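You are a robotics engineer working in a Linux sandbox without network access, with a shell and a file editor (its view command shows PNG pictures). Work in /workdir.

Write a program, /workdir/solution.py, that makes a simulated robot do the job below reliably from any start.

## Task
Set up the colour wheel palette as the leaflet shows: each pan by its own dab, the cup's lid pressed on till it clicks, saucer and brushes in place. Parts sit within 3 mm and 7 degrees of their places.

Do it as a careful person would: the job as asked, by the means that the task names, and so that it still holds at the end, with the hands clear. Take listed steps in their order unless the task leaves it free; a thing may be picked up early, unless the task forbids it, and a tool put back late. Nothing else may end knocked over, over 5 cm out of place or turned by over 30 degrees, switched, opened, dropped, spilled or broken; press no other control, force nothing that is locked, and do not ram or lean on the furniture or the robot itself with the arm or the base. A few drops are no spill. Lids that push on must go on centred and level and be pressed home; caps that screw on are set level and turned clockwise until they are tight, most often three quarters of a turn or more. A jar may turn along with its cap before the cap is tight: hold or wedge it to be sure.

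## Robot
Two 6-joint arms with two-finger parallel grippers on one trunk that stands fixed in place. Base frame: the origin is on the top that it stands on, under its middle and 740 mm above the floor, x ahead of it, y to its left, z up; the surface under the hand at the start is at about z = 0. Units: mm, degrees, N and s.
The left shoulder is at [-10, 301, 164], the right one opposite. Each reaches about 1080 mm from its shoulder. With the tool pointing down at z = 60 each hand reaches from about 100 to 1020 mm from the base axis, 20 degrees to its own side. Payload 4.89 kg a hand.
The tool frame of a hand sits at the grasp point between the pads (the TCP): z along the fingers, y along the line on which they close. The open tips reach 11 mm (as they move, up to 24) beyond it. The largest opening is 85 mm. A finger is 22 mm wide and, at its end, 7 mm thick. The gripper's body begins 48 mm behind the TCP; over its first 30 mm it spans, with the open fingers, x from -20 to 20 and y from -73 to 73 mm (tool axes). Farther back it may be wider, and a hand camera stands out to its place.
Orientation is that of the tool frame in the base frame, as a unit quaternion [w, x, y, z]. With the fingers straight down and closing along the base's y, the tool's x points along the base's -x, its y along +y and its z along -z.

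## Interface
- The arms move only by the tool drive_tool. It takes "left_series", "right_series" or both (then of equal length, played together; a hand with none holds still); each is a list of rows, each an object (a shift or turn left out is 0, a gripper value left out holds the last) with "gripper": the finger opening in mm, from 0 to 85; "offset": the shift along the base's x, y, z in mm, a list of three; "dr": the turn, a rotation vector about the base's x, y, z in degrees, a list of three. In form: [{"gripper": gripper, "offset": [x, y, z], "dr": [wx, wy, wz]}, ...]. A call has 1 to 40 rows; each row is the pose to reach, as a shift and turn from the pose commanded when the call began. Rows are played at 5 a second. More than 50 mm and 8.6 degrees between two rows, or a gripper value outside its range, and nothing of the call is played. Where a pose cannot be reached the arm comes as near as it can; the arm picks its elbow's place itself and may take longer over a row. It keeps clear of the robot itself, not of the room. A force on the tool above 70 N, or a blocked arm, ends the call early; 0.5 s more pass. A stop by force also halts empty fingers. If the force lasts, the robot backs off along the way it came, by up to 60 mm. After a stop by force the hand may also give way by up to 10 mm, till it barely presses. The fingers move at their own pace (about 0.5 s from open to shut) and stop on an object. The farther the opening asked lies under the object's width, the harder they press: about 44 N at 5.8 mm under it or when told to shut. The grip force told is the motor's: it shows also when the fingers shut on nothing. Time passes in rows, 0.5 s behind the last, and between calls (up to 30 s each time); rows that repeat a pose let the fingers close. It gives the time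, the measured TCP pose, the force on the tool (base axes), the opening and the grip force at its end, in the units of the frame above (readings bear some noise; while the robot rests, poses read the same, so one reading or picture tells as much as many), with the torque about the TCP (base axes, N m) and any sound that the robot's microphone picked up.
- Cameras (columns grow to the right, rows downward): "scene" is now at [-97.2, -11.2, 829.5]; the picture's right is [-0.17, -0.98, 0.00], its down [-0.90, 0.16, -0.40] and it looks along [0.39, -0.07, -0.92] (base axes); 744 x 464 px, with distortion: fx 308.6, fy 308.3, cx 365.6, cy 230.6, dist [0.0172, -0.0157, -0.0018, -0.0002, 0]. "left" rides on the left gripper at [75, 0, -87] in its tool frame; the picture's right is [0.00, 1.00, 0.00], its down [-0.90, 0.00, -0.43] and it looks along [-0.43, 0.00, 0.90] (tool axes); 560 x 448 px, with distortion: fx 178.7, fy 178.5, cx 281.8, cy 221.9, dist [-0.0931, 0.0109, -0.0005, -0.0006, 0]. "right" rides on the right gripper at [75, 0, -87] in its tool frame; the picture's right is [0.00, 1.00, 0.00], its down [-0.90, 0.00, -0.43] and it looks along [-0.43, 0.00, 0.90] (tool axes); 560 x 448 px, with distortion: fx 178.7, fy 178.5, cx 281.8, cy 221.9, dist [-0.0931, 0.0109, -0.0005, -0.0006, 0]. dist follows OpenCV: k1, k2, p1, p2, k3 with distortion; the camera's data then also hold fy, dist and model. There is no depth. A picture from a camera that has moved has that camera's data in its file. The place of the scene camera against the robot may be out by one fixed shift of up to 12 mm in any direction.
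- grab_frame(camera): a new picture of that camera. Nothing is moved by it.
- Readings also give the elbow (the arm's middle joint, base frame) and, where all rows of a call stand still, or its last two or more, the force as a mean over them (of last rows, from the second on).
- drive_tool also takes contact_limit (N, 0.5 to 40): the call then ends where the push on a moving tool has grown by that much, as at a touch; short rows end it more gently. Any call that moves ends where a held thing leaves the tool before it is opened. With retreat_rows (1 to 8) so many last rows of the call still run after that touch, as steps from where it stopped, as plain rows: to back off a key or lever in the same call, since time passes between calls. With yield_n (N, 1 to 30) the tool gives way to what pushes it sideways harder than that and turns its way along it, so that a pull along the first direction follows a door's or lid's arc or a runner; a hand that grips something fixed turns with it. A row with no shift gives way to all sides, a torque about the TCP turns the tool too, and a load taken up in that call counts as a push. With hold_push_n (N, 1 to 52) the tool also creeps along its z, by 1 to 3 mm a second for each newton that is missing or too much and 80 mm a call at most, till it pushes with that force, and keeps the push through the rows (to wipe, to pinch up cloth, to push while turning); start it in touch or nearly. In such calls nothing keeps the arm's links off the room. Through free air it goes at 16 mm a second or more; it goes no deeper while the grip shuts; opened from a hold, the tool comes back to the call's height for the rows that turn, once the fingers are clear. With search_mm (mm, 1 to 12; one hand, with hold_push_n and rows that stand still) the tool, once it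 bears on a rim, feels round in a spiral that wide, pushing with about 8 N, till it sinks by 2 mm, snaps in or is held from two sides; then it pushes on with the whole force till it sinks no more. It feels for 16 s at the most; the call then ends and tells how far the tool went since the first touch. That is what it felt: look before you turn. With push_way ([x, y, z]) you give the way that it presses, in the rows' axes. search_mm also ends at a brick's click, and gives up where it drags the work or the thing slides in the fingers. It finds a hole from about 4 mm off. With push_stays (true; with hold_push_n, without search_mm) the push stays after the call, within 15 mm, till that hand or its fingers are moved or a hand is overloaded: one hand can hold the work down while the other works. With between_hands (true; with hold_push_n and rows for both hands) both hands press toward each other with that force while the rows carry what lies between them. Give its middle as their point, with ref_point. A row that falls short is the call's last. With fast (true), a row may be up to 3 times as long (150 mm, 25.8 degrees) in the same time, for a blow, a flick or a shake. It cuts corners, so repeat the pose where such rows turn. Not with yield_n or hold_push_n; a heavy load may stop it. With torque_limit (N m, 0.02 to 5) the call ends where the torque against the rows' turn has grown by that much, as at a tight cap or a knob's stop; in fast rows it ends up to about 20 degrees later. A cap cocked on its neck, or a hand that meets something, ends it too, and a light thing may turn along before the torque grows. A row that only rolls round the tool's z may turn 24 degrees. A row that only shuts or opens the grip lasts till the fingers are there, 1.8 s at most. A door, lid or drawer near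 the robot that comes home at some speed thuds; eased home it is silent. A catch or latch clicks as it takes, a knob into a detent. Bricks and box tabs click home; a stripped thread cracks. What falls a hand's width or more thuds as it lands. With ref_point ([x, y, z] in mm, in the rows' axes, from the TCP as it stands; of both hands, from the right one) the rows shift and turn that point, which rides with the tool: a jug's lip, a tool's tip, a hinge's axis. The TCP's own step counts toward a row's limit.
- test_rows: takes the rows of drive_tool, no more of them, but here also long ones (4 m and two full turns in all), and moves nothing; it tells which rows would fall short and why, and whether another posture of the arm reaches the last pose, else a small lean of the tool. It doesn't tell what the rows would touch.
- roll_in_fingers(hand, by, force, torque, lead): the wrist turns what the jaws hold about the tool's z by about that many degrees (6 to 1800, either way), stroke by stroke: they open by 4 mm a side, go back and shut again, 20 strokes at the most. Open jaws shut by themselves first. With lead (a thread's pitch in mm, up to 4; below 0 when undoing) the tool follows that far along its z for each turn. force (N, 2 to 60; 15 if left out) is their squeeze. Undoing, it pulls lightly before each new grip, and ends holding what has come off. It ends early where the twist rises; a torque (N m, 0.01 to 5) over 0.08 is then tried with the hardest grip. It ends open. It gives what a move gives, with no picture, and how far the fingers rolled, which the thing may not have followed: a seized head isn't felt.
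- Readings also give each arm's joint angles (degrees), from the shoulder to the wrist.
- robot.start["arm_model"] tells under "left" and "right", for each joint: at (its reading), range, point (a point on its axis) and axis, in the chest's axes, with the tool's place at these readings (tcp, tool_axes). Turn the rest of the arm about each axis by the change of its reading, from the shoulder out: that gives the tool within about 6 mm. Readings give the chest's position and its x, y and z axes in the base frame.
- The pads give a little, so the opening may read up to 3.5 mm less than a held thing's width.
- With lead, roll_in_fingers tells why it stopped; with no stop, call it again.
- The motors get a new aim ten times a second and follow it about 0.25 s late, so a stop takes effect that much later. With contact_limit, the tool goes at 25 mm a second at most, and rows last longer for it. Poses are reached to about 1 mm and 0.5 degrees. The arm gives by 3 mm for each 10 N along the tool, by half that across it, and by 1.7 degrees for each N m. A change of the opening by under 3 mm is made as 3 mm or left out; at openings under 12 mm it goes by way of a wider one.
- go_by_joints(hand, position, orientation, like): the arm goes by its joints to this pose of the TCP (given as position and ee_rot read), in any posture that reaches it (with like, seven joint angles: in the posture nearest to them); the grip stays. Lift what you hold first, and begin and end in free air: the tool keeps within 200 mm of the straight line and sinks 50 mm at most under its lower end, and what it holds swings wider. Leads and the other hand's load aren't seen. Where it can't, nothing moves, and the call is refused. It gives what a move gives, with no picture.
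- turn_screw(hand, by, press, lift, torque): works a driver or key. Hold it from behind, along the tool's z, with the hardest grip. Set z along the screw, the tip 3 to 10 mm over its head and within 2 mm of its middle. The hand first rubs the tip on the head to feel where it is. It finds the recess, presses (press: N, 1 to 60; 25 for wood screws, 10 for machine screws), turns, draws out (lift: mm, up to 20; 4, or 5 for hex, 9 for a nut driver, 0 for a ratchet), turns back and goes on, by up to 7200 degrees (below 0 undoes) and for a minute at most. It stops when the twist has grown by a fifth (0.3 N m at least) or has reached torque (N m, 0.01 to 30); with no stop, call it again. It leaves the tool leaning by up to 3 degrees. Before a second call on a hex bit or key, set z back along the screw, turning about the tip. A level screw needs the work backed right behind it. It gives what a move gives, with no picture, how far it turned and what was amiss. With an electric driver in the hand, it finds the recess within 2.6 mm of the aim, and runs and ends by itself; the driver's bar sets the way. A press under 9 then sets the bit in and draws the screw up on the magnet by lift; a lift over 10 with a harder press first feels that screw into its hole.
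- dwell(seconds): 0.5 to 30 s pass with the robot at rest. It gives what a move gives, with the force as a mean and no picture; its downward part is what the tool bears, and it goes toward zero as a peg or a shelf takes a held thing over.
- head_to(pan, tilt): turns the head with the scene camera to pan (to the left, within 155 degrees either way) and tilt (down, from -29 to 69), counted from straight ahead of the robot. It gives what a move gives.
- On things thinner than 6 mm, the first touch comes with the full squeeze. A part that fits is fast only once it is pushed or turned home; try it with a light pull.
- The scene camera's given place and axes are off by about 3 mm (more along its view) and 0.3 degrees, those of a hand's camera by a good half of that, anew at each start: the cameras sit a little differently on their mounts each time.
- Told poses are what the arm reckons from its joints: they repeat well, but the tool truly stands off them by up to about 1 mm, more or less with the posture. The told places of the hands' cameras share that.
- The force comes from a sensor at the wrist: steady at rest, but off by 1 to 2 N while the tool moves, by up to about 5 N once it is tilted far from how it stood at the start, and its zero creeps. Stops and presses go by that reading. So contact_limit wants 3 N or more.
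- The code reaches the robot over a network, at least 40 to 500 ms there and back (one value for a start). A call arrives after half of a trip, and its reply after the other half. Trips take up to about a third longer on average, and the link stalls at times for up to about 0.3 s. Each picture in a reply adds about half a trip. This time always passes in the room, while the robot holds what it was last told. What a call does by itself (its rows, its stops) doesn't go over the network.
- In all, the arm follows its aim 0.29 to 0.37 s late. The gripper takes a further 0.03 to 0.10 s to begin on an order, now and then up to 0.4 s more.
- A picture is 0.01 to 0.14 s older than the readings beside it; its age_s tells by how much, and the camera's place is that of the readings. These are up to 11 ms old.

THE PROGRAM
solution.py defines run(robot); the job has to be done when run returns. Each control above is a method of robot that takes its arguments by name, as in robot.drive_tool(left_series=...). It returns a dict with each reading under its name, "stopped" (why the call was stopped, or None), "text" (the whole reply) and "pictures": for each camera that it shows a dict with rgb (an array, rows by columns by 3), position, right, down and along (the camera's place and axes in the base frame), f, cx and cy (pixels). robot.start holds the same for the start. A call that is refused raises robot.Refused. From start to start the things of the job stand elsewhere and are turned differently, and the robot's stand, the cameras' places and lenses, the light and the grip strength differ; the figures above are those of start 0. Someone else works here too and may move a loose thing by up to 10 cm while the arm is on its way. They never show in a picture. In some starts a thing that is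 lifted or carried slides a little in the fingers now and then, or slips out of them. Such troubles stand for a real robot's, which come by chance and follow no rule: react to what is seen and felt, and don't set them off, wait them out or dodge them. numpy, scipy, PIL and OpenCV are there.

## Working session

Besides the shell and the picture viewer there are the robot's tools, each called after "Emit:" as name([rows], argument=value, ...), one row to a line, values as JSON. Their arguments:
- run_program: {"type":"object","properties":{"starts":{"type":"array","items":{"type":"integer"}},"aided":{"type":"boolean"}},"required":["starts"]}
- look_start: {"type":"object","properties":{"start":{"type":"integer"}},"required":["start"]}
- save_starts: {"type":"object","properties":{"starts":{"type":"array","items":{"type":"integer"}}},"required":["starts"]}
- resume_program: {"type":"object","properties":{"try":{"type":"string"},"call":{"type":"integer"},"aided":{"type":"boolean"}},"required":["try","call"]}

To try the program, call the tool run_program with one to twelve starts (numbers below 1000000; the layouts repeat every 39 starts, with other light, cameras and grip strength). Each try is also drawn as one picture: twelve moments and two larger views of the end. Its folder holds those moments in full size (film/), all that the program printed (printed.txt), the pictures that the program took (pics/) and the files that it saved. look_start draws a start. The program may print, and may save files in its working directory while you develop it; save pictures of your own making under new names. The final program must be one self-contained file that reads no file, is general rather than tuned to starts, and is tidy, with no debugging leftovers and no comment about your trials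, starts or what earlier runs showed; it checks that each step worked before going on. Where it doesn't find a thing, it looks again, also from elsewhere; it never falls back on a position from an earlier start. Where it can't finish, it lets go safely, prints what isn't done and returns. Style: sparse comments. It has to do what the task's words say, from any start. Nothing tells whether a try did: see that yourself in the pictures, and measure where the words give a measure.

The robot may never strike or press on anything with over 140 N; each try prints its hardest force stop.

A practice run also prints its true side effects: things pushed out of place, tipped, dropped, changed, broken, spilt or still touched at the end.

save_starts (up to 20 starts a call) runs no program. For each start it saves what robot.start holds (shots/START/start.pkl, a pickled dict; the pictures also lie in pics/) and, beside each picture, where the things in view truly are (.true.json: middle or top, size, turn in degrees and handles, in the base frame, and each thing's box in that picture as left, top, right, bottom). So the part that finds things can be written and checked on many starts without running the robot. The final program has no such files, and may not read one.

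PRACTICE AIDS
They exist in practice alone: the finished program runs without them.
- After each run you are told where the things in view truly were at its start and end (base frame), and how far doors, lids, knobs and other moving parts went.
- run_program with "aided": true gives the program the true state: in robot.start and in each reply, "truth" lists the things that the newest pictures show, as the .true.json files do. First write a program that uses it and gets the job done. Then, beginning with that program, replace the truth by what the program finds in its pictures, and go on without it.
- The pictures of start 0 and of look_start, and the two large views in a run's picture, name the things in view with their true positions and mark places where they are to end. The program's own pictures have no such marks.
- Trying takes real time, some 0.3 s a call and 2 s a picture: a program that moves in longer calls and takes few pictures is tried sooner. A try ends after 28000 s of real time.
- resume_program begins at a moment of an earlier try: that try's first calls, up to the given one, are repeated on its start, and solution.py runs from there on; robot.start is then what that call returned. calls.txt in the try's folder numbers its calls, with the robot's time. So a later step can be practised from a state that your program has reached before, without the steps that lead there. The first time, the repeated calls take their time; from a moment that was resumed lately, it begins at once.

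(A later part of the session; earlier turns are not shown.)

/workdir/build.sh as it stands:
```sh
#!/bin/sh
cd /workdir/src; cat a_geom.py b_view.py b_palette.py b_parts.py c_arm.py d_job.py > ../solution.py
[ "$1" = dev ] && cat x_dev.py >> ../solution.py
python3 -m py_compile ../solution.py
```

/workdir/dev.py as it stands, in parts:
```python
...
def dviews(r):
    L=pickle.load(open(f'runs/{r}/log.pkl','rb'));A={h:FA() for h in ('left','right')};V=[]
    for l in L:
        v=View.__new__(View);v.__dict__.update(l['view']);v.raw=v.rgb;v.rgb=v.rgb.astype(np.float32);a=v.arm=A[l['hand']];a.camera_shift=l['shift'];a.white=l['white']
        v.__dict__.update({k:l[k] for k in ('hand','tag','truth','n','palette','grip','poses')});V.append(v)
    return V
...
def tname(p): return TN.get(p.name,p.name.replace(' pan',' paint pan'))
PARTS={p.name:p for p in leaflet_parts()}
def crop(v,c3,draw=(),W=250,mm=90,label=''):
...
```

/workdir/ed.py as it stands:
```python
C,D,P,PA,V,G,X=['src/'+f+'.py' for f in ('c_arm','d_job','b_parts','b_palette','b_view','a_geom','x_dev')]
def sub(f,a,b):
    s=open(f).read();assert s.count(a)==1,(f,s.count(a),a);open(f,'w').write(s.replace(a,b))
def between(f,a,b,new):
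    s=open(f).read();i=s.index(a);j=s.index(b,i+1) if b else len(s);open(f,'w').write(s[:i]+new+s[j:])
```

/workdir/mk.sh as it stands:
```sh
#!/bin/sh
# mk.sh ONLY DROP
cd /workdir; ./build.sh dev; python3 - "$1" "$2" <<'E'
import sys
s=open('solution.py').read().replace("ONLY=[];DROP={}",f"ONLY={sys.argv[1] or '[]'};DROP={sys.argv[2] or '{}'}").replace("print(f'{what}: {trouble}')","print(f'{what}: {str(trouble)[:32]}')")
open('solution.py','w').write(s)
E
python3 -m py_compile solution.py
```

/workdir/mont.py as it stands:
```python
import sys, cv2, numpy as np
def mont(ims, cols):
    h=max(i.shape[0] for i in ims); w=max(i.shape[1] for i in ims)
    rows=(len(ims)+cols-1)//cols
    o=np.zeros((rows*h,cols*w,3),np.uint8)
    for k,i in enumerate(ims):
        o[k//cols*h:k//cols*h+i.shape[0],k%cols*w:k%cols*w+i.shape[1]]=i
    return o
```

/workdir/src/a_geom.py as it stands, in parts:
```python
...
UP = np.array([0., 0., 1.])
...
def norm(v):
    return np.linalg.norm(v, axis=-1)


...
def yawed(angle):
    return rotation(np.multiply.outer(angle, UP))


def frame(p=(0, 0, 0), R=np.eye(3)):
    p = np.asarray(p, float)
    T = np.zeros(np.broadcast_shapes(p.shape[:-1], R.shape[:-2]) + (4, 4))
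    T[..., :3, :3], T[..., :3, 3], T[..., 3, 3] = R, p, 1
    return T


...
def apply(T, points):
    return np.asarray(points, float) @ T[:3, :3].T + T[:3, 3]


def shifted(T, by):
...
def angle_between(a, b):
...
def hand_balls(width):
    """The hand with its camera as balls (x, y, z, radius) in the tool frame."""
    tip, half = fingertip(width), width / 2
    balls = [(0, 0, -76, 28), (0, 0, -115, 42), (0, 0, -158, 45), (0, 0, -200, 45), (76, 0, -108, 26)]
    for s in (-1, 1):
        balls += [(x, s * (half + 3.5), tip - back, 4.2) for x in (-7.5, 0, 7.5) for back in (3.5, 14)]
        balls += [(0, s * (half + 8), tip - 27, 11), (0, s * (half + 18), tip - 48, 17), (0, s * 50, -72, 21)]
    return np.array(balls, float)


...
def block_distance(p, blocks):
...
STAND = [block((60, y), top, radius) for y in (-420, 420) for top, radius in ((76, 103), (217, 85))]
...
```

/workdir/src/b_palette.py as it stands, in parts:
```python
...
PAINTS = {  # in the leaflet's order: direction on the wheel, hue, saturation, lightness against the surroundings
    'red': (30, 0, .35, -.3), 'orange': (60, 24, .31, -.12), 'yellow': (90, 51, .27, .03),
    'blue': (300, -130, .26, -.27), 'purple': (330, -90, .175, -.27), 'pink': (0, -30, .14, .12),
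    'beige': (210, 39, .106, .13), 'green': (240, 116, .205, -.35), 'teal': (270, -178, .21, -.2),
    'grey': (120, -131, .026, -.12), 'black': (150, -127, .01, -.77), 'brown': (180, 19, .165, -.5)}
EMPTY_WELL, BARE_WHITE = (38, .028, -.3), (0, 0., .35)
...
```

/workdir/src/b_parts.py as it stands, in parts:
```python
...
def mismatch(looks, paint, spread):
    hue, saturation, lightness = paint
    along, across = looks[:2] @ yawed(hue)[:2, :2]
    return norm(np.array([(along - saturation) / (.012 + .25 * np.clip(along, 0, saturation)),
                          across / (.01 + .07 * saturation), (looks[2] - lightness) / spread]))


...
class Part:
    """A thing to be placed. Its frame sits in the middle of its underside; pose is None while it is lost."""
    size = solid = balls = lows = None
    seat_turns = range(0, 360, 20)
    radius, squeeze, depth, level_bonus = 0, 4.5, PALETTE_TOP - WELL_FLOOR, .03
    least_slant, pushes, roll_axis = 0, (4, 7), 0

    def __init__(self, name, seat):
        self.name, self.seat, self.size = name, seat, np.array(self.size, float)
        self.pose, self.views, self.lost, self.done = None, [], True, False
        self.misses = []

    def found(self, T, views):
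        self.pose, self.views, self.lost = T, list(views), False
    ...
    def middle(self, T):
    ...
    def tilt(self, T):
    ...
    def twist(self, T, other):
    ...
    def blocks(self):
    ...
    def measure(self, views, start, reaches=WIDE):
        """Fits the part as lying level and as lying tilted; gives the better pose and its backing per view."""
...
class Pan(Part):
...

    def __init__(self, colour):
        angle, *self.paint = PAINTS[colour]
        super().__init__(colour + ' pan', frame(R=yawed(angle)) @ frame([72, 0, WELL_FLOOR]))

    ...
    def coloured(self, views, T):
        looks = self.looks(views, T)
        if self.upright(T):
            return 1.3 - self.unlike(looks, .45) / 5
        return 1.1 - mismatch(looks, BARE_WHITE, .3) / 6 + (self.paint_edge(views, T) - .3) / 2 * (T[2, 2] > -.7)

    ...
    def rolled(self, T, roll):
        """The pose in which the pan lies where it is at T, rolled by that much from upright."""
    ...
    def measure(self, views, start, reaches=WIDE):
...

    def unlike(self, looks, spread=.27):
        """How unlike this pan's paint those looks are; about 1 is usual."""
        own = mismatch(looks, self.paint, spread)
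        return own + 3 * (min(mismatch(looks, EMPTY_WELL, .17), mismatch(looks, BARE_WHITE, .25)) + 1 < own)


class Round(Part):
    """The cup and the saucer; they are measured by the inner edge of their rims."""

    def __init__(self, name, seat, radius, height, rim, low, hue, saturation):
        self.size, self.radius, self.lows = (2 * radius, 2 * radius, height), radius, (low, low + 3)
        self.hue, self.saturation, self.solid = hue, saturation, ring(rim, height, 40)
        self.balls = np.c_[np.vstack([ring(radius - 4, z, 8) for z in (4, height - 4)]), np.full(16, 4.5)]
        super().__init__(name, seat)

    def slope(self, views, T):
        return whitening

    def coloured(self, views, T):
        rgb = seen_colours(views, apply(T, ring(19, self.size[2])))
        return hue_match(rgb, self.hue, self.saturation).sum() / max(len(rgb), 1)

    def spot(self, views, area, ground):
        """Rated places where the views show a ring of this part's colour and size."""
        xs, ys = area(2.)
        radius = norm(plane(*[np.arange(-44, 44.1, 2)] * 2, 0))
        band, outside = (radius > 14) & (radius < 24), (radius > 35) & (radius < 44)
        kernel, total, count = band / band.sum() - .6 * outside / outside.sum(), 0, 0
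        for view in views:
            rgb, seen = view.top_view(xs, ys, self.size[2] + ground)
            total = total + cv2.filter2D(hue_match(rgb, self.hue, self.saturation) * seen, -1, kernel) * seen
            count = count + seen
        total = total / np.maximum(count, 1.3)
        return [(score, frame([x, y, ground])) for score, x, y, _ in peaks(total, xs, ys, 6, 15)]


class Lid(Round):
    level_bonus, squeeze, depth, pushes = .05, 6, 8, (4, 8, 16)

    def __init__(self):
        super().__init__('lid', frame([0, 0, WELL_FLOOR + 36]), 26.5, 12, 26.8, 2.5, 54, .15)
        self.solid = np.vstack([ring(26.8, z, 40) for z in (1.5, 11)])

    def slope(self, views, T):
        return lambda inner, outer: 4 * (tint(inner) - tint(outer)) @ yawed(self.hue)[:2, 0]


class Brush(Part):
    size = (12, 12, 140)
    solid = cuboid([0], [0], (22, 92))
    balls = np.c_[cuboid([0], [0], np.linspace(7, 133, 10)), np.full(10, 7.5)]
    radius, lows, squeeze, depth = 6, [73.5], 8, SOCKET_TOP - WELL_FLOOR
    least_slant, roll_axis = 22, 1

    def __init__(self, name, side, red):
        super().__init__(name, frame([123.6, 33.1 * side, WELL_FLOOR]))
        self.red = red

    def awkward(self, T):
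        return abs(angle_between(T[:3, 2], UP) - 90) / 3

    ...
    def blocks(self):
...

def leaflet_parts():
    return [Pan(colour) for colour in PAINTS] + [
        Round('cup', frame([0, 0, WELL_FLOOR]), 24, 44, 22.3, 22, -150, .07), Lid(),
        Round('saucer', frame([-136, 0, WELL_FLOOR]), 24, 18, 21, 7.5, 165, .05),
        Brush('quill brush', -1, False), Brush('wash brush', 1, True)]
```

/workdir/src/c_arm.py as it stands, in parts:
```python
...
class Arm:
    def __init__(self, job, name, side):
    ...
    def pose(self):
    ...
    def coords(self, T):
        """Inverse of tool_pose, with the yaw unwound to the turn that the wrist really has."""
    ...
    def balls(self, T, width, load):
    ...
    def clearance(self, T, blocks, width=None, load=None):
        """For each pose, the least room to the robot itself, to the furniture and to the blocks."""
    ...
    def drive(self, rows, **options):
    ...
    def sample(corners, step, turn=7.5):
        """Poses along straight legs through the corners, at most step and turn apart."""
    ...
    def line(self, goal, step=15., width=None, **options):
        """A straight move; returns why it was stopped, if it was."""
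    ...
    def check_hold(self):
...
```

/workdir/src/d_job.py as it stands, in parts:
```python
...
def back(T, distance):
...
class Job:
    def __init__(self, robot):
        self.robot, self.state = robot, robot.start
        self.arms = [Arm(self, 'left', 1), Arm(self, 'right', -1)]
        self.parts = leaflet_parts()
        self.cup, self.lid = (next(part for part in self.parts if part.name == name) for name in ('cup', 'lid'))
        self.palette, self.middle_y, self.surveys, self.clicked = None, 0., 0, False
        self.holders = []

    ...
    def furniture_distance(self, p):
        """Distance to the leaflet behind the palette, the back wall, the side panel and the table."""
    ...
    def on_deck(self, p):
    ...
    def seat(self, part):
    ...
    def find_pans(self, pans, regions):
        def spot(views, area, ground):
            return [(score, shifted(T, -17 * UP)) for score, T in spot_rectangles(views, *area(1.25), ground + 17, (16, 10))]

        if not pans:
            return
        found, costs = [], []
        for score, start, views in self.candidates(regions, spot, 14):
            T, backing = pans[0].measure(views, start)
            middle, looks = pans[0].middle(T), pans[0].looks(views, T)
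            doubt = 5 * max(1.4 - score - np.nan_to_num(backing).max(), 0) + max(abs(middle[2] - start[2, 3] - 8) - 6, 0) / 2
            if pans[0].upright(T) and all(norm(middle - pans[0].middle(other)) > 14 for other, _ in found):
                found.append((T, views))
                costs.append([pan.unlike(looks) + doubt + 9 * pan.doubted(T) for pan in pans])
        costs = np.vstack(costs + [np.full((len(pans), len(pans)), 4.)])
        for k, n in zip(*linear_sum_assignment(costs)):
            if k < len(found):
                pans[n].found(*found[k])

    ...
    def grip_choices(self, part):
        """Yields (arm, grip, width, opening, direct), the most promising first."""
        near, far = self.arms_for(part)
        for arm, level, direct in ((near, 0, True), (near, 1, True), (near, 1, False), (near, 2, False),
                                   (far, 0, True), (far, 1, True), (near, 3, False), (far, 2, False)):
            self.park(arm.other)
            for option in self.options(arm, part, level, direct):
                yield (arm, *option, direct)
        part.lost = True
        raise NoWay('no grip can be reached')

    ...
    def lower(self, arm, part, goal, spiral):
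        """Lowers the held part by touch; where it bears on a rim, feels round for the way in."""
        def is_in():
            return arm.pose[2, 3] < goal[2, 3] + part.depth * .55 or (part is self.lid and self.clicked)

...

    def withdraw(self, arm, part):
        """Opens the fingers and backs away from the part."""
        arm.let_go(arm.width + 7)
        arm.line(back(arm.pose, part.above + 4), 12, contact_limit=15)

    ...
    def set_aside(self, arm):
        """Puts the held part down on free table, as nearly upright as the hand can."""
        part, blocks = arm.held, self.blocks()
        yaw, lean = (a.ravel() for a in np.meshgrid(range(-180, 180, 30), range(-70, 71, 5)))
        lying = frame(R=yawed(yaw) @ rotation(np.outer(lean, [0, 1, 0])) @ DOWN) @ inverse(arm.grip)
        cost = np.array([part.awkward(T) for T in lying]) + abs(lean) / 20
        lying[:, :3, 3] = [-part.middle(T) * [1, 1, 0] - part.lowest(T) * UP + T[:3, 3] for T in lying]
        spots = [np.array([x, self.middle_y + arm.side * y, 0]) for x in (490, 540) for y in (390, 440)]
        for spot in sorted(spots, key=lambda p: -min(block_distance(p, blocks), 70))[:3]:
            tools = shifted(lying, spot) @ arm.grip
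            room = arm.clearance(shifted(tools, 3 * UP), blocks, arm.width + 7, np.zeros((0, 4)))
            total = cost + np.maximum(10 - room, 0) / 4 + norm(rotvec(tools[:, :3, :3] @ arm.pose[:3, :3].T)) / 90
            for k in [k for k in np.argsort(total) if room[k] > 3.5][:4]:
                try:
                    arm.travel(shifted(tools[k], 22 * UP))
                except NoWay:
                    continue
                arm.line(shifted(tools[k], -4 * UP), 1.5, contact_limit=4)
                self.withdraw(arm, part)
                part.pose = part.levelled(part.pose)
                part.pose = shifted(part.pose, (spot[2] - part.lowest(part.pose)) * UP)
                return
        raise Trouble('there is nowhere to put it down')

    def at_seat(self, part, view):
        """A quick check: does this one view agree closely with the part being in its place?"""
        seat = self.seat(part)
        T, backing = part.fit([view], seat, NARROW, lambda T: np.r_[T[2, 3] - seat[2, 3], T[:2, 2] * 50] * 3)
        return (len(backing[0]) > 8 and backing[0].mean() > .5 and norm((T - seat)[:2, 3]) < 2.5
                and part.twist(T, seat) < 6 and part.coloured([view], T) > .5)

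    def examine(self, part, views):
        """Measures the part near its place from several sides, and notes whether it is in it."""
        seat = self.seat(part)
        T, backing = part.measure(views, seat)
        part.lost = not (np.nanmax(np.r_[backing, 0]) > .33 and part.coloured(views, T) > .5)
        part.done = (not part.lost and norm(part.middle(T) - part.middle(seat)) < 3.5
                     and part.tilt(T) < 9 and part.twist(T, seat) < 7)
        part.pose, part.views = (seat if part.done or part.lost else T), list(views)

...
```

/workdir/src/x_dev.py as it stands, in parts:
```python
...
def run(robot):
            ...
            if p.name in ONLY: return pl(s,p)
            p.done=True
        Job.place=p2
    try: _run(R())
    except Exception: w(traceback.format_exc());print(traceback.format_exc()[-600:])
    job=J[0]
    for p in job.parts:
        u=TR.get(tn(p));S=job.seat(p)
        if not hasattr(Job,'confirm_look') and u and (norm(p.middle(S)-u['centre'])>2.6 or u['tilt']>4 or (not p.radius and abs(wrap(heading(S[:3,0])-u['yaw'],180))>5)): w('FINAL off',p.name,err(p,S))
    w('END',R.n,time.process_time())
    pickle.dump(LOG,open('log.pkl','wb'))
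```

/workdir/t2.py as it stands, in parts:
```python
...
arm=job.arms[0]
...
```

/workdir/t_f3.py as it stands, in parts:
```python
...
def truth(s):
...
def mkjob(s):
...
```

View /workdir/tmp/a.png

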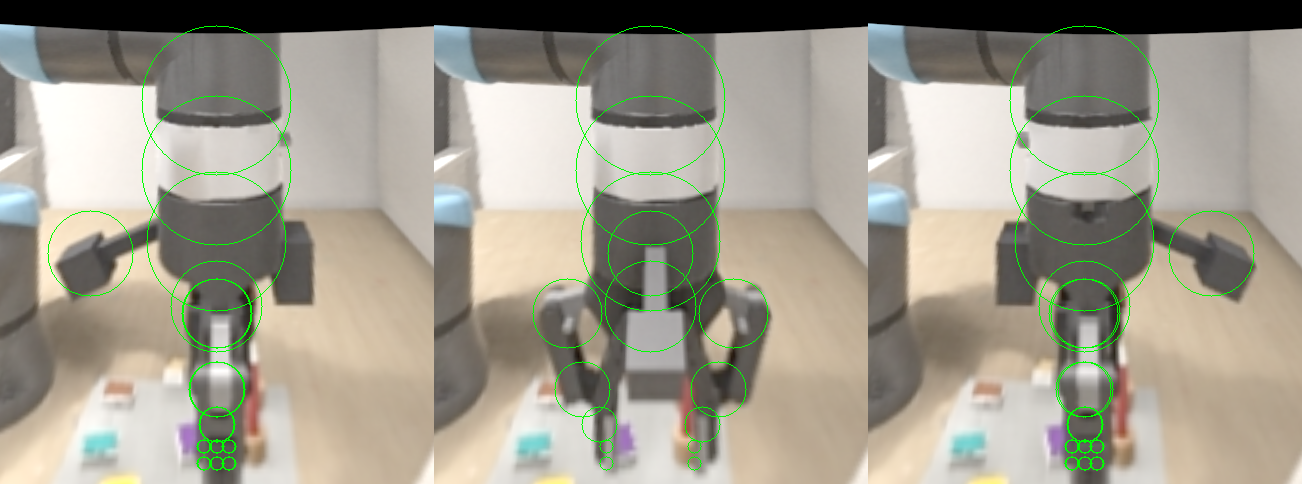

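```bash
cd /workdir; python3 - <<'E'
from ed import *
sub(G,'''    balls = [(0, 0, -76, 28), (0, 0, -115, 42), (0, 0, -158, 45), (0, 0, -200, 45), (76, 0, -108, 26)]
''','''    balls = [(0, 0, -76, 28), (0, 0, -115, 42), (0, 0, -158, 45), (0, 0, -200, 45), (76, 0, -108, 26)]
    balls += [(-46, y, z, 12.5) for y in (-13, 0, 13) for z in (-98, -112)]
''')
sub(P,"(along - saturation) / (.012 + .25 * np.clip(along, 0, saturation))","(along - saturation) / max(.012 + .25 * min(along, saturation), .02)")
sub(P,"across / (.01 + .07 * saturation)","across / (.012 + .06 * saturation)")
sub(P,'''    def __init__(self, colour):
        angle, *self.paint = PAINTS[colour]
''','''    def __init__(self, colour, on_deck):
        angle, *self.paint = PAINTS[colour]
        self.on_deck = on_deck
''')
sub(P,"return 1.3 - self.unlike(looks, .45) / 5","return 1.3 - self.unlike(looks, T, .45) / 5")
between(P,"    def unlike(self, looks","class Round",'''    def unlike(self, looks, T, spread=.27):
        """How unlike this pan's paint those looks at the pose T are; about 1 is usual."""
        own, rival = mismatch(looks, self.paint, spread), mismatch(looks, BARE_WHITE, .25)
        if self.on_deck(T[:3, 3]):
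            rival = min(rival, mismatch(looks, EMPTY_WELL, .17))
        return own + 3 * (rival + 1 < own)


''')
sub(P,"def leaflet_parts():\n    return [Pan(colour) for","def leaflet_parts(on_deck):\n    return [Pan(colour, on_deck) for")
sub(D,"self.parts = leaflet_parts()","self.parts = leaflet_parts(self.on_deck)")
sub(D,"pan.unlike(looks) + doubt","pan.unlike(looks, T) + doubt")
sub('dev.py',"leaflet_parts()","leaflet_parts(lambda p:DECK[0])")
sub('dev.py',"PARTS=","DECK=[False];PARTS=")
# seating
between(D,"        def is_in():","    def withdraw",'''        def is_in(slack):
            return arm.pose[2, 3] < goal[2, 3] + part.depth * slack or (part is self.lid and self.clicked)

        for force in part.pushes:
            arm.line(shifted(arm.pose, (goal[2, 3] - 4 - arm.pose[2, 3]) * UP), 1.5, contact_limit=force)
            arm.check_hold()
            if is_in(.55 if part is self.lid else .3):
                return True
        arm.drive([{'offset': [0, 0, 0]}] * 2, hold_push_n=8, search_mm=spiral, push_way=[0, 0, -1])
        return is_in(.55)

''')
sub(D,"norm((T - seat)[:2, 3]) < 2.5\n                and part.twist(T, seat) < 6","norm((T - seat)[:2, 3]) < part.play / 1.8\n                and part.twist(T, seat) < 4")
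sub(D,"""< 3.5
                     and part.tilt(T) < 9 and""","""< part.play
                     and part.tilt(T) < 7 and""")
sub(P,"    least_slant, pushes, roll_axis = 0, (4, 7), 0","    least_slant, pushes, roll_axis, play = 0, (4, 7), 0, 2.5")
sub(P,"    level_bonus, squeeze, depth, pushes = .05, 6, 8, (4, 8, 16)","    level_bonus, squeeze, depth, pushes, play = .05, 6, 8, (4, 8, 16), 4")
sub(P,"    least_slant, roll_axis = 22, 1","    least_slant, roll_axis, play = 22, 1, 4")
sub(D,"room = arm.clearance(shifted(tools, 3 * UP), blocks","room = arm.clearance(shifted(tools, 7 * UP), blocks")
sub(D,"np.maximum(10 - room, 0) / 4","np.maximum(14 - room, 0) / 4")
E
OMP_NUM_THREADS=1 python3 t_f3.py | sed 's/ | lid?//; s/ | saucer?//; s/ pan//g; s/ n0//g; s/ t0//g; s/right/R/g; s/left/L/g; s/ dTrue//g' | tr '|' '\n' | grep "^[0-9]\|!!\|False\|room[12]\." | awk '/^[0-9]/{s=$1} /!!|False|room[12]\./{print s":"$0}'; python3 t2.py | tail -9
```

```text
0:0 brown [ 187. -422.] y-23 R room2.1 sl32
3:3 purple [ 299. -329.] y76 R dFalse room4.2 sl60
5:5 purple [ 316. -343.] y-36 R dFalse room11.9 sl20 
8: beige [ 282. -474.] y44 R dFalse room1.5 sl60 
8: brown [ 173. -469.] y50 R dFalse room6.7 sl26
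9: brown [ 185. -405.] y53 R dFalse room6.9 sl31
10: teal [ 172. -350.] y-100 t17 R dFalse room1.6 sl60
11:11 purple [ 301. -405.] y-144 R dFalse room8.4 sl6 
18:18 purple [ 335. -326.] y83 R dFalse room3.5 sl13 
20:20 beige [ 279. -419.] y-74 R dFalse room1.6 sl60
23: purple [ 315. -313.] y146 R dFalse room5.0 sl6 
23: beige [ 321. -428.] y52 t18 R dFalse room6.1 sl24 
27:27 brown [ 179. -421.] y-150 t19 R dFalse room6.9 sl26
28:28 purple [ 303. -365.] y-156 R room2.7 sl0 
28: beige [ 329. -418.] y95 R dFalse room2.3 sl52
29: brown [ 181. -435.] y-72 t13 R dFalse room6.8 sl26
30: purple [ 305. -414.] y-159 R room2.1 sl0 
31:31 beige [ 285. -365.] y162 R dFalse room5.6 sl6 
31: green [291. 397.] y-103 t13 L room2.2 sl4 
32: teal [ 176. -375.] y150 t16 R dFalse room4.7 sl31 
35:35 brown [ 179. -437.] y-139 t12 R dFalse room1.6 sl28
36: beige [ 322. -425.] y-150 R dFalse room3.0 sl60 
[189.6  402.51  39.85  -8.16  -4.39  32.21] 22.0 50.0 [-18.81  -2.08  32.81] [[-0.69  0.52 -0.51]
 [ 0.26  0.83  0.49]
 [ 0.68  0.21 -0.7 ]]
[191.02 399.3   37.26 191.47  -5.01  29.22] 22.0 42.0 [13.51  4.07 31.93] [[ 0.84 -0.25 -0.47]
 [ 0.01 -0.88  0.48]
 [-0.54 -0.41 -0.74]]
[193.49 394.93  36.95 -30.61  16.14  29.83] 34.0 62.0 [-14.93  -2.08  31.21] [[-0.45  0.83 -0.33]
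 [ 0.41  0.52  0.75]
 [ 0.79  0.21 -0.57]]
```

```bash
cd /workdir; cat > t_bind.py <<'E'
from t_f3 import *
for s,name in [(0,'brown'),(3,'purple'),(8,'beige'),(10,'teal'),(20,'beige'),(28,'beige'),(35,'brown'),(36,'beige'),(30,'purple')]:
    job,T=mkjob(s)
    for p in job.parts:
        if p.name.startswith(name): break
        p.pose=job.seat(p)
    arm,g,w,o,d=next(job.grip_choices(p));B=job.blocks(p,False);out=[]
    for k in (0,p.above):
        c,r,po=arm.balls(back(p.pose@g,k)[None],o,np.zeros((0,4)));c=c[0]
        D={'furn':job.furniture_distance(c)-r,'blk':block_distance(c,B)-r,'stand':block_distance(c,STAND)-r-2}
        out+=[(round(float(x.min()),1),n,int(x.argmin()),c[x.argmin()].round()) for n,x in D.items()]+[(round(po.room[0],1),'post',0,0)]
    print(s,name,arm.coords(p.pose@g).round(),w,sorted(out,key=lambda o:o[0])[:3],len(r))
E
python3 t_bind.py
```

```text
0 brown [ 194. -425.   37. -203.   13.   29.] 22.0 [(2.1, 'stand', 20, array([ 170., -437.,   25.])), (12.5, 'furn', 15, array([ 198., -404.,   17.])), (14.5, 'stand', 20, array([ 182., -442.,   45.]))] 38
3 purple [ 302. -318.   32.   76.  -58.   15.] 22.0 [(4.2, 'blk', 18, array([ 341., -305.,   44.])), (11.3, 'furn', 11, array([ 318., -336.,   15.])), (13.4, 'blk', 6, array([ 348., -184.,   60.]))] 38
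8 beige [ 290. -482.   31.  -46.   43.   42.] 34.0 [(1.5, 'blk', 27, array([ 335., -470.,   45.])), (11.7, 'furn', 11, array([ 262., -492.,   16.])), (15.7, 'blk', 27, array([ 349., -485.,   57.]))] 38
10 teal [ 174. -339.   29.   80.  -59.   10.] 22.0 [(1.6, 'stand', 24, array([ 150., -356.,   25.])), (8.3, 'furn', 11, array([ 192., -355.,   12.])), (17.3, 'stand', 24, array([ 154., -335.,   37.]))] 38
20 beige [ 282. -430.   32.  -74.   58.   17.] 22.0 [(1.6, 'blk', 27, array([ 322., -441.,   44.])), (11.3, 'furn', 11, array([ 259., -423.,   15.])), (13.2, 'blk', 22, array([ 303., -428.,   34.]))] 38
28 beige [ 330. -428.   36.  -85.   52.    5.] 22.0 [(2.3, 'blk', 26, array([ 355., -429.,   38.])), (12.0, 'blk', 20, array([ 351., -435.,   33.])), (13.8, 'furn', 11, array([ 309., -419.,   18.]))] 38
35 brown [ 196. -436.   41. -152.   -1.   28.] 22.0 [(1.6, 'stand', 11, array([ 171., -418.,   33.])), (11.2, 'blk', 4, array([ 317., -398.,  124.])), (11.9, 'furn', 24, array([ 203., -454.,   16.]))] 38
36 beige [ 327. -434.   31.  -60.   52.   30.] 34.0 [(3.0, 'blk', 26, array([ 357., -423.,   34.])), (11.7, 'furn', 11, array([ 298., -437.,   16.])), (14.1, 'blk', 22, array([ 353., -426.,   34.]))] 38
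30 purple [ 305. -414.   39.  -69.    0.   -0.] 34.0 [(8.9, 'blk', 28, array([ 352., -396.,  111.])), (8.9, 'blk', 28, array([ 352., -396.,  135.])), (13.2, 'stand', 33, array([ 153., -469.,  281.]))] 38
```

```bash
cd /workdir; python3 - <<'E'
from ed import *
sub(D,"(near, 1, False), (near, 2, False),\n","(near, 2, False), (near, 1, False),\n")
E
cat > t1.py <<'E'
from dev import *
V=dviews('019_start57');p=PARTS['grey pan'];N={v.n:v for v in V}
for ns in ([7,20,335],[335,340],[335,340,344],[364,369],[364,369,373,377],[476],[893],[893,899]):
    W=[N[n] for n in ns if n in N];u=W[-1].truth['grey paint pan'];c=np.array(u['centre'])
    for roll in (0,180):
        T,b=p.measure(W,p.rolled(frame(c-8*UP,yawed(u['yaw'])),roll));print(ns,roll,u['tilt'],'->',round(angle_between(T[:3,2],UP)),p.middle(T)-c,b,round(p.coloured(W[-1:],T),2))
DECK[0]=True
V=dviews('019_start48');p=PARTS['green pan']
c=[v for v in V if v.n==252][0];S=c.palette@p.seat
for v in V:
    if 252<v.n<520 and v.hand=='left' and v.sample(apply(S,p.solid))[1].all() and norm(v.origin-S[:3,3])<230 and v.n<391:
        T,b=p.measure([c,v],S);print(v.n,p.middle(T)-p.middle(S),round(p.tilt(T)),b)
E
python3 t1.py
```

```text
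[7, 20, 335] 0 31 -> 15 [-0.01 -3.96  2.26] [0.43 0.79 0.66] 0.79
[7, 20, 335] 180 31 -> 159 [-0.96 -0.57 -0.77] [0.51 0.74 0.62] 0.82
[335, 340] 0 31 -> 14 [-0.5  -4.76  4.3 ] [0.64 0.58] 1.19
[335, 340] 180 31 -> 43 [-1.61 -1.4   0.18] [0.67 0.61] 1.16
[335, 340, 344] 0 31 -> 33 [-0.12 -1.08  1.17] [0.51 0.6  0.72] 0.82
[335, 340, 344] 180 31 -> 44 [-1.79 -1.27  0.21] [0.68 0.61 0.68] 0.78
[364, 369] 0 31 -> 40 [ 0.43 -8.32 -7.58] [0.35 0.61] 0.92
[364, 369] 180 31 -> 40 [ 0.43 -8.32 -7.58] [0.35 0.61] 0.92
[364, 369, 373, 377] 0 31 -> 33 [ 0.1  -0.92  0.19] [0.57 0.68 0.6  0.61] 0.69
[364, 369, 373, 377] 180 31 -> 33 [ 0.1  -0.92  0.19] [0.57 0.68 0.6  0.61] 0.69
[476] 0 0 -> 9 [ 0.98 -1.23 -0.07] [0.75] 0.91
[476] 180 0 -> 180 [0.72 0.24 0.04] [0.8] 0.9
[893] 0 0 -> 0 [-0.5  -1.02 -0.11] [0.65] 1.03
[893] 180 0 -> 0 [-0.5  -1.02 -0.11] [0.65] 1.03
[893, 899] 0 0 -> 0 [ 0.16 -0.89 -0.2 ] [0.59 0.52] 0.97
[893, 899] 180 0 -> 0 [ 0.16 -0.89 -0.2 ] [0.59 0.52] 0.97
322 [-0.46 -2.43  3.11] 11 [0.76 0.92]
336 [-0.44 -2.56  2.97] 11 [0.79 0.91]
```

```bash
cd /workdir; python3 - <<'E'
from ed import *
sub(X,"if not hasattr(Job,'confirm_look') and u and (","if p.name not in('lid','saucer') and u and (")
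E
./mk.sh "" ""
```

```text
(no output)
```

Emit:
run_program(starts=[42,44,50,96,101,67,70,75], aided=true)

```text
start 42: the program ran to its end; ended at 920 s after 596 calls; force stops 0; side effects: none; picture: runs/021_start42/film.png
truly, at the start (base frame, mm): colour wheel palette middle [328.0, -28.0, 18.0], turned -91.0 degrees; blue paint pan middle [180.0, 338.0, 14.0], turned -143.0 degrees; orange paint pan middle [192.0, 254.0, 14.0], turned -139.0 degrees; black paint pan middle [236.0, 182.0, 14.0], turned 126.0 degrees; green paint pan middle [276.0, 374.0, 14.0], turned -56.0 degrees; pink paint pan middle [282.0, 282.0, 14.0], turned 4.0 degrees; grey paint pan middle [289.0, 214.0, 14.0], turned 9.0 degrees; red paint pan middle [185.0, -229.0, 14.0], turned -121.0 degrees; teal paint pan middle [214.0, -324.0, 14.0], turned -8.0 degrees; brown paint pan middle [219.0, -392.0, 14.0], turned 6.0 degrees; yellow paint pan middle [243.0, -277.0, 14.0], turned -10.0 degrees; purple paint pan middle [299.0, -329.0, 14.0], turned 76.0 degrees; beige paint pan middle [278.0, -430.0, 13.0], turned 100.0 degrees; wash brush middle [360.0, -327.0, 76.0], turned -86.0 degrees; quill brush middle [364.0, -389.0, 76.0], turned -86.0 degrees; water cup middle [365.0, 255.0, 28.0], turned -105.0 degrees
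truly, at the end (base frame, mm): colour wheel palette middle [328.0, -28.0, 18.0], turned -91.0 degrees; blue paint pan middle [265.0, -75.0, 17.0], turned 29.0 degrees; orange paint pan middle [390.0, -76.0, 17.0], turned 150.0 degrees; black paint pan middle [365.0, 22.0, 17.0], turned 59.0 degrees; green paint pan middle [266.0, -3.0, 17.0], turned -30.0 degrees; pink paint pan middle [327.0, -111.0, 17.0], turned -91.0 degrees; grey paint pan middle [391.0, -5.0, 17.0], turned 30.0 degrees; red paint pan middle [363.0, -102.0, 17.0], turned -60.0 degrees; teal paint pan middle [256.0, -39.0, 17.0], turned 0.0 degrees; brown paint pan middle [329.0, 32.0, 17.0], turned -91.0 degrees; yellow paint pan middle [400.0, -40.0, 17.0], turned -1.0 degrees; purple paint pan middle [291.0, -102.0, 17.0], turned 59.0 degrees; beige paint pan middle [292.0, 23.0, 17.0], turned 120.0 degrees; wash brush middle [360.0, -163.0, 79.0], turned -79.0 degrees; quill brush middle [293.0, -162.0, 79.0], turned -77.0 degrees; water cup middle [328.0, -39.0, 31.0], turned -97.0 degrees
yellow pan: it is not where it was
beige pan: no grip can be reached
Everything is in its place.

start 44: the program ran to its end; ended at 750 s after 546 calls; force stops 0; side effects: none; picture: runs/021_start44/film.png
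truly, at the start (base frame, mm): colour wheel palette middle [316.0, -18.0, 18.0], turned -91.0 degrees; blue paint pan middle [212.0, 390.0, 13.0], turned -41.0 degrees; orange paint pan middle [178.0, 252.0, 13.0], turned -25.0 degrees; black paint pan middle [237.0, 224.0, 14.0], turned 158.0 degrees; green paint pan middle [259.0, 330.0, 14.0], turned -54.0 degrees; pink paint pan middle [287.0, 280.0, 14.0], turned -1.0 degrees; grey paint pan middle [287.0, 212.0, 14.0], turned 4.0 degrees; red paint pan middle [197.0, -213.0, 8.0], turned -142.0 degrees; teal paint pan middle [214.0, -342.0, 14.0], turned -16.0 degrees; brown paint pan middle [233.0, -414.0, 14.0], turned 89.0 degrees; yellow paint pan middle [272.0, -295.0, 14.0], turned 79.0 degrees; purple paint pan middle [316.0, -343.0, 14.0], turned -36.0 degrees; beige paint pan middle [280.0, -415.0, 14.0], turned 7.0 degrees; wash brush middle [358.0, -364.0, 76.0], turned -94.0 degrees; quill brush middle [354.0, -426.0, 76.0], turned -94.0 degrees; water cup middle [379.0, 196.0, 28.0], turned 5.0 degrees
truly, at the end (base frame, mm): colour wheel palette middle [316.0, -19.0, 18.0], turned -91.0 degrees; blue paint pan middle [253.0, -65.0, 17.0], turned 28.0 degrees; orange paint pan middle [377.0, -68.0, 17.0], turned -32.0 degrees; black paint pan middle [353.0, 31.0, 17.0], turned 59.0 degrees; green paint pan middle [254.0, 7.0, 17.0], turned -31.0 degrees; pink paint pan middle [314.0, -103.0, 17.0], turned -91.0 degrees; grey paint pan middle [379.0, 4.0, 17.0], turned 28.0 degrees; red paint pan middle [350.0, -93.0, 17.0], turned -62.0 degrees; teal paint pan middle [244.0, -28.0, 17.0], turned -1.0 degrees; brown paint pan middle [318.0, 41.0, 17.0], turned 88.0 degrees; yellow paint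 pan middle [388.0, -32.0, 17.0], turned -1.0 degrees; purple paint pan middle [278.0, -92.0, 17.0], turned 59.0 degrees; beige paint pan middle [282.0, 33.0, 17.0], turned 119.0 degrees; wash brush middle [346.0, -155.0, 79.0], turned -87.0 degrees; quill brush middle [280.0, -153.0, 79.0], turned -85.0 degrees; water cup middle [316.0, -30.0, 31.0], turned 22.0 degrees
pink pan: stopped on the way: stopped in r
wash brush: it is not where it was
Everything is in its place.

start 50: the program ran to its end; ended at 853 s after 532 calls; force stops 0; side effects: none; picture: runs/021_start50/film.png
truly, at the start (base frame, mm): colour wheel palette middle [318.0, -109.0, 18.0], turned -89.0 degrees; blue paint pan middle [207.0, 282.0, 14.0], turned 152.0 degrees; orange paint pan middle [215.0, 186.0, 14.0], turned 2.0 degrees; black paint pan middle [229.0, 102.0, 14.0], turned -67.0 degrees; green paint pan middle [266.0, 231.0, 14.0], turned 162.0 degrees; pink paint pan middle [285.0, 186.0, 14.0], turned -1.0 degrees; grey paint pan middle [285.0, 118.0, 14.0], turned 4.0 degrees; red paint pan middle [246.0, -305.0, 11.0], turned 170.0 degrees; teal paint pan middle [211.0, -449.0, 14.0], turned 112.0 degrees; brown paint pan middle [173.0, -509.0, 12.0], turned -14.0 degrees; yellow paint pan middle [287.0, -352.0, 14.0], turned -8.0 degrees; purple paint pan middle [301.0, -405.0, 14.0], turned -144.0 degrees; beige paint pan middle [326.0, -510.0, 14.0], turned -113.0 degrees; wash brush middle [362.0, -432.0, 76.0], turned -90.0 degrees; quill brush middle [362.0, -494.0, 76.0], turned -90.0 degrees; water cup middle [395.0, 170.0, 28.0], turned 46.0 degrees
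truly, at the end (base frame, mm): colour wheel palette middle [318.0, -108.0, 18.0], turned -89.0 degrees; blue paint pan middle [256.0, -156.0, 17.0], turned -149.0 degrees; orange paint pan middle [381.0, -155.0, 17.0], turned -29.0 degrees; black paint pan middle [353.0, -57.0, 17.0], turned -118.0 degrees; green paint pan middle [256.0, -84.0, 17.0], turned 151.0 degrees; pink paint pan middle [319.0, -192.0, 17.0], turned -89.0 degrees; grey paint pan middle [380.0, -82.0, 17.0], turned 30.0 degrees; red paint pan middle [355.0, -181.0, 17.0], turned 121.0 degrees; teal paint pan middle [246.0, -121.0, 17.0], turned -179.0 degrees; brown paint pan middle [317.0, -47.0, 17.0], turned -89.0 degrees; yellow paint pan middle [390.0, -119.0, 17.0], turned -178.0 degrees; purple paint pan middle [283.0, -183.0, 17.0], turned -119.0 degrees; beige paint pan middle [281.0, -58.0, 17.0], turned -59.0 degrees; wash brush middle [354.0, -242.0, 79.0], turned -100.0 degrees; quill brush middle [287.0, -244.0, 79.0], turned -100.0 degrees; water cup middle [318.0, -120.0, 32.0], turned 35.0 degrees
yellow pan: it is not where it was
Everything is in its place.

start 96: the program ran to its end; ended at 987 s after 687 calls; force stops 0; side effects: none; picture: runs/021_start96/film.png
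truly, at the start (base frame, mm): colour wheel palette middle [261.0, 6.0, 18.0], turned -5.0 degrees; blue paint pan middle [191.0, 327.0, 14.0], turned 172.0 degrees; orange paint pan middle [214.0, 275.0, 14.0], turned 5.0 degrees; black paint pan middle [243.0, 224.0, 14.0], turned -84.0 degrees; green paint pan middle [270.0, 388.0, 13.0], turned 93.0 degrees; pink paint pan middle [268.0, 316.0, 14.0], turned 79.0 degrees; grey paint pan middle [330.0, 170.0, 12.0], turned -177.0 degrees; red paint pan middle [181.0, -229.0, 11.0], turned -140.0 degrees; teal paint pan middle [246.0, -297.0, 14.0], turned -69.0 degrees; brown paint pan middle [187.0, -395.0, 13.0], turned 106.0 degrees; yellow paint pan middle [315.0, -255.0, 14.0], turned 39.0 degrees; purple paint pan middle [335.0, -326.0, 14.0], turned 83.0 degrees; beige paint pan middle [353.0, -430.0, 11.0], turned 176.0 degrees; wash brush middle [373.0, -326.0, 76.0], turned -91.0 degrees; quill brush middle [372.0, -388.0, 76.0], turned -91.0 degrees; water cup middle [379.0, 253.0, 28.0], turned 99.0 degrees
truly, at the end (base frame, mm): colour wheel palette middle [257.0, 4.0, 18.0], turned -6.0 degrees; blue paint pan middle [298.0, -63.0, 17.0], turned 114.0 degrees; orange paint pan middle [311.0, 61.0, 17.0], turned -126.0 degrees; black paint pan middle [210.0, 46.0, 17.0], turned -36.0 degrees; green paint pan middle [226.0, -55.0, 17.0], turned -127.0 degrees; pink paint pan middle [341.0, -5.0, 17.0], turned -6.0 degrees; grey paint pan middle [240.0, 69.0, 17.0], turned 114.0 degrees; red paint pan middle [334.0, 32.0, 17.0], turned -156.0 degrees; teal paint pan middle [261.0, -69.0, 17.0], turned -96.0 degrees; brown paint pan middle [197.0, 11.0, 17.0], turned -6.0 degrees; yellow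 paint pan middle [277.0, 74.0, 17.0], turned 84.0 degrees; purple paint pan middle [327.0, -39.0, 17.0], turned 144.0 degrees; beige paint pan middle [202.0, -26.0, 17.0], turned -156.0 degrees; wash brush middle [396.0, 23.0, 79.0], turned -97.0 degrees; quill brush middle [387.0, -44.0, 79.0], turned -37.0 degrees; water cup middle [269.0, 3.0, 31.0], turned 91.0 degrees
yellow pan: it is not where it was
purple pan: the grip missed (29.7 mm)
purple pan: stopped while lifting
purple pan: stopped on the way: stopped in r
Everything is in its place.

start 101: the program ran to its end; ended at 855 s after 526 calls; force stops 0; side effects: none; picture: runs/021_start101/film.png
truly, at the start (base frame, mm): colour wheel palette middle [311.0, -19.0, 18.0], turned -90.0 degrees; blue paint pan middle [195.0, 349.0, 14.0], turned -71.0 degrees; orange paint pan middle [203.0, 284.0, 14.0], turned -68.0 degrees; black paint pan middle [175.0, 221.0, 12.0], turned -22.0 degrees; green paint pan middle [284.0, 363.0, 14.0], turned -148.0 degrees; pink paint pan middle [258.0, 273.0, 14.0], turned 133.0 degrees; grey paint pan middle [286.0, 200.0, 14.0], turned 0.0 degrees; red paint pan middle [204.0, -218.0, 14.0], turned 59.0 degrees; teal paint pan middle [217.0, -320.0, 14.0], turned -12.0 degrees; brown paint pan middle [217.0, -371.0, 14.0], turned 162.0 degrees; yellow paint pan middle [267.0, -241.0, 14.0], turned 109.0 degrees; purple paint pan middle [315.0, -313.0, 14.0], turned 146.0 degrees; beige paint pan middle [321.0, -428.0, 13.0], turned 52.0 degrees; wash brush middle [362.0, -332.0, 76.0], turned -90.0 degrees; quill brush middle [362.0, -394.0, 76.0], turned -90.0 degrees; water cup middle [349.0, 216.0, 28.0], turned 13.0 degrees
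truly, at the end (base frame, mm): colour wheel palette middle [308.0, -20.0, 18.0], turned -89.0 degrees; blue paint pan middle [246.0, -69.0, 17.0], turned 31.0 degrees; orange paint pan middle [371.0, -67.0, 17.0], turned -29.0 degrees; black paint pan middle [344.0, 31.0, 17.0], turned -120.0 degrees; green paint pan middle [246.0, 3.0, 17.0], turned 150.0 degrees; pink paint pan middle [309.0, -104.0, 17.0], turned 91.0 degrees; grey paint pan middle [371.0, 4.0, 17.0], turned -149.0 degrees; red paint pan middle [345.0, -93.0, 17.0], turned -59.0 degrees; teal paint pan middle [236.0, -35.0, 20.0], turned 1.0 degrees; brown paint pan middle [308.0, 39.0, 17.0], turned -89.0 degrees; yellow paint pan middle [380.0, -32.0, 17.0], turned -179.0 degrees; purple paint pan middle [273.0, -95.0, 17.0], turned -119.0 degrees; beige paint pan middle [272.0, 30.0, 17.0], turned 121.0 degrees; wash brush middle [343.0, -156.0, 79.0], turned -100.0 degrees; quill brush middle [277.0, -156.0, 79.0], turned -99.0 degrees; water cup middle [309.0, -32.0, 31.0], turned -18.0 degrees
Everything is in its place.

start 67: the program ran to its end; ended at 713 s after 524 calls; force stops 0; side effects: none; picture: runs/021_start67/film.png
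truly, at the start (base frame, mm): colour wheel palette middle [253.0, -40.0, 18.0], turned -11.0 degrees; blue paint pan middle [246.0, 352.0, 14.0], turned -143.0 degrees; orange paint pan middle [230.0, 261.0, 14.0], turned 17.0 degrees; black paint pan middle [250.0, 160.0, 13.0], turned 105.0 degrees; green paint pan middle [292.0, 386.0, 12.0], turned -88.0 degrees; pink paint pan middle [289.0, 271.0, 14.0], turned 0.0 degrees; grey paint pan middle [301.0, 170.0, 14.0], turned 100.0 degrees; red paint pan middle [241.0, -294.0, 14.0], turned 109.0 degrees; teal paint pan middle [231.0, -368.0, 14.0], turned -55.0 degrees; brown paint pan middle [250.0, -435.0, 14.0], turned 166.0 degrees; yellow paint pan middle [297.0, -278.0, 14.0], turned -7.0 degrees; purple paint pan middle [303.0, -365.0, 14.0], turned -156.0 degrees; beige paint pan middle [329.0, -418.0, 14.0], turned 95.0 degrees; wash brush middle [373.0, -357.0, 76.0], turned -89.0 degrees; quill brush middle [374.0, -419.0, 76.0], turned -89.0 degrees; water cup middle [366.0, 204.0, 28.0], turned -89.0 degrees
truly, at the end (base frame, mm): colour wheel palette middle [253.0, -41.0, 18.0], turned -11.0 degrees; blue paint pan middle [288.0, -111.0, 17.0], turned 109.0 degrees; orange paint pan middle [311.0, 12.0, 17.0], turned -131.0 degrees; black paint pan middle [210.0, 5.0, 17.0], turned -41.0 degrees; green paint pan middle [218.0, -97.0, 17.0], turned 49.0 degrees; pink paint pan middle [335.0, -56.0, 17.0], turned -11.0 degrees; grey paint pan middle [241.0, 26.0, 17.0], turned 109.0 degrees; red paint pan middle [333.0, -19.0, 17.0], turned 19.0 degrees; teal paint pan middle [251.0, -113.0, 17.0], turned -101.0 degrees; brown paint pan middle [194.0, -30.0, 17.0], turned 169.0 degrees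; yellow paint pan middle [278.0, 28.0, 17.0], turned 80.0 degrees; purple paint pan middle [319.0, -89.0, 17.0], turned 139.0 degrees; beige paint pan middle [197.0, -67.0, 17.0], turned -161.0 degrees; wash brush middle [392.0, -33.0, 79.0], turned -79.0 degrees; quill brush middle [381.0, -98.0, 79.0], turned -80.0 degrees; water cup middle [264.0, -42.0, 31.0], turned -79.0 degrees
beige pan: the grip missed (30.0 mm)
Everything is in its place.

start 70: the program ran to its end; ended at 730 s after 520 calls; force stops 0; side effects: none; picture: runs/021_start70/film.png
truly, at the start (base frame, mm): colour wheel palette middle [301.0, -16.0, 18.0], turned -90.0 degrees; blue paint pan middle [226.0, 338.0, 14.0], turned 130.0 degrees; orange paint pan middle [220.0, 285.0, 14.0], turned -3.0 degrees; black paint pan middle [215.0, 217.0, 14.0], turned 7.0 degrees; green paint pan middle [291.0, 397.0, 12.0], turned -103.0 degrees; pink paint pan middle [290.0, 279.0, 14.0], turned -6.0 degrees; grey paint pan middle [284.0, 212.0, 14.0], turned -1.0 degrees; red paint pan middle [182.0, -227.0, 14.0], turned -114.0 degrees; teal paint pan middle [227.0, -291.0, 14.0], turned 101.0 degrees; brown paint pan middle [210.0, -415.0, 14.0], turned 41.0 degrees; yellow paint pan middle [280.0, -252.0, 14.0], turned -13.0 degrees; purple paint pan middle [273.0, -320.0, 14.0], turned -14.0 degrees; beige paint pan middle [285.0, -365.0, 14.0], turned 162.0 degrees; wash brush middle [347.0, -338.0, 76.0], turned -95.0 degrees; quill brush middle [341.0, -400.0, 76.0], turned -95.0 degrees; water cup middle [388.0, 220.0, 28.0], turned 54.0 degrees
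truly, at the end (base frame, mm): colour wheel palette middle [300.0, -17.0, 18.0], turned -90.0 degrees; blue paint pan middle [238.0, -64.0, 17.0], turned 30.0 degrees; orange paint pan middle [362.0, -65.0, 17.0], turned -30.0 degrees; black paint pan middle [336.0, 34.0, 17.0], turned -121.0 degrees; green paint pan middle [238.0, 7.0, 17.0], turned 150.0 degrees; pink paint pan middle [300.0, -100.0, 17.0], turned -91.0 degrees; grey paint pan middle [363.0, 7.0, 17.0], turned 28.0 degrees; red paint pan middle [336.0, -91.0, 17.0], turned -60.0 degrees; teal paint pan middle [228.0, -28.0, 17.0], turned 180.0 degrees; brown paint pan middle [301.0, 43.0, 17.0], turned -90.0 degrees; yellow paint pan middle [372.0, -29.0, 17.0], turned 0.0 degrees; purple paint pan middle [264.0, -90.0, 17.0], turned 60.0 degrees; beige paint pan middle [265.0, 34.0, 17.0], turned 120.0 degrees; wash brush middle [333.0, -153.0, 79.0], turned -87.0 degrees; quill brush middle [266.0, -152.0, 79.0], turned -87.0 degrees; water cup middle [300.0, -28.0, 31.0], turned 63.0 degrees
green pan: it is not where it was
Everything is in its place.

start 75: the program ran to its end; ended at 795 s after 498 calls; force stops 0; side effects: none; picture: runs/021_start75/film.png
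truly, at the start (base frame, mm): colour wheel palette middle [302.0, -20.0, 18.0], turned -90.0 degrees; blue paint pan middle [216.0, 396.0, 12.0], turned 30.0 degrees; orange paint pan middle [226.0, 245.0, 14.0], turned -180.0 degrees; black paint pan middle [173.0, 225.0, 11.0], turned 87.0 degrees; green paint pan middle [249.0, 323.0, 14.0], turned 33.0 degrees; pink paint pan middle [287.0, 280.0, 14.0], turned -1.0 degrees; grey paint pan middle [288.0, 178.0, 14.0], turned -130.0 degrees; red paint pan middle [208.0, -220.0, 14.0], turned -53.0 degrees; teal paint pan middle [241.0, -303.0, 14.0], turned -171.0 degrees; brown paint pan middle [210.0, -375.0, 14.0], turned -17.0 degrees; yellow paint pan middle [297.0, -216.0, 13.0], turned 137.0 degrees; purple paint pan middle [309.0, -311.0, 14.0], turned -16.0 degrees; beige paint pan middle [322.0, -425.0, 14.0], turned -150.0 degrees; wash brush middle [379.0, -344.0, 76.0], turned -94.0 degrees; quill brush middle [375.0, -406.0, 76.0], turned -94.0 degrees; water cup middle [373.0, 213.0, 28.0], turned -5.0 degrees
truly, at the end (base frame, mm): colour wheel palette middle [302.0, -20.0, 18.0], turned -90.0 degrees; blue paint pan middle [240.0, -68.0, 17.0], turned 30.0 degrees; orange paint pan middle [365.0, -68.0, 17.0], turned 150.0 degrees; black paint pan middle [338.0, 30.0, 17.0], turned -121.0 degrees; green paint pan middle [240.0, 5.0, 17.0], turned -30.0 degrees; pink paint pan middle [302.0, -103.0, 17.0], turned -90.0 degrees; grey paint pan middle [365.0, 4.0, 17.0], turned -151.0 degrees; red paint pan middle [338.0, -94.0, 17.0], turned -61.0 degrees; teal paint pan middle [230.0, -31.0, 17.0], turned 179.0 degrees; brown paint pan middle [303.0, 41.0, 17.0], turned 90.0 degrees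; yellow paint pan middle [375.0, -32.0, 17.0], turned 179.0 degrees; purple paint pan middle [266.0, -94.0, 17.0], turned 60.0 degrees; beige paint pan middle [266.0, 31.0, 17.0], turned -60.0 degrees; wash brush middle [335.0, -155.0, 79.0], turned -82.0 degrees; quill brush middle [269.0, -156.0, 79.0], turned -64.0 degrees; water cup middle [302.0, -31.0, 31.0], turned 12.0 degrees
Everything is in its place.
```

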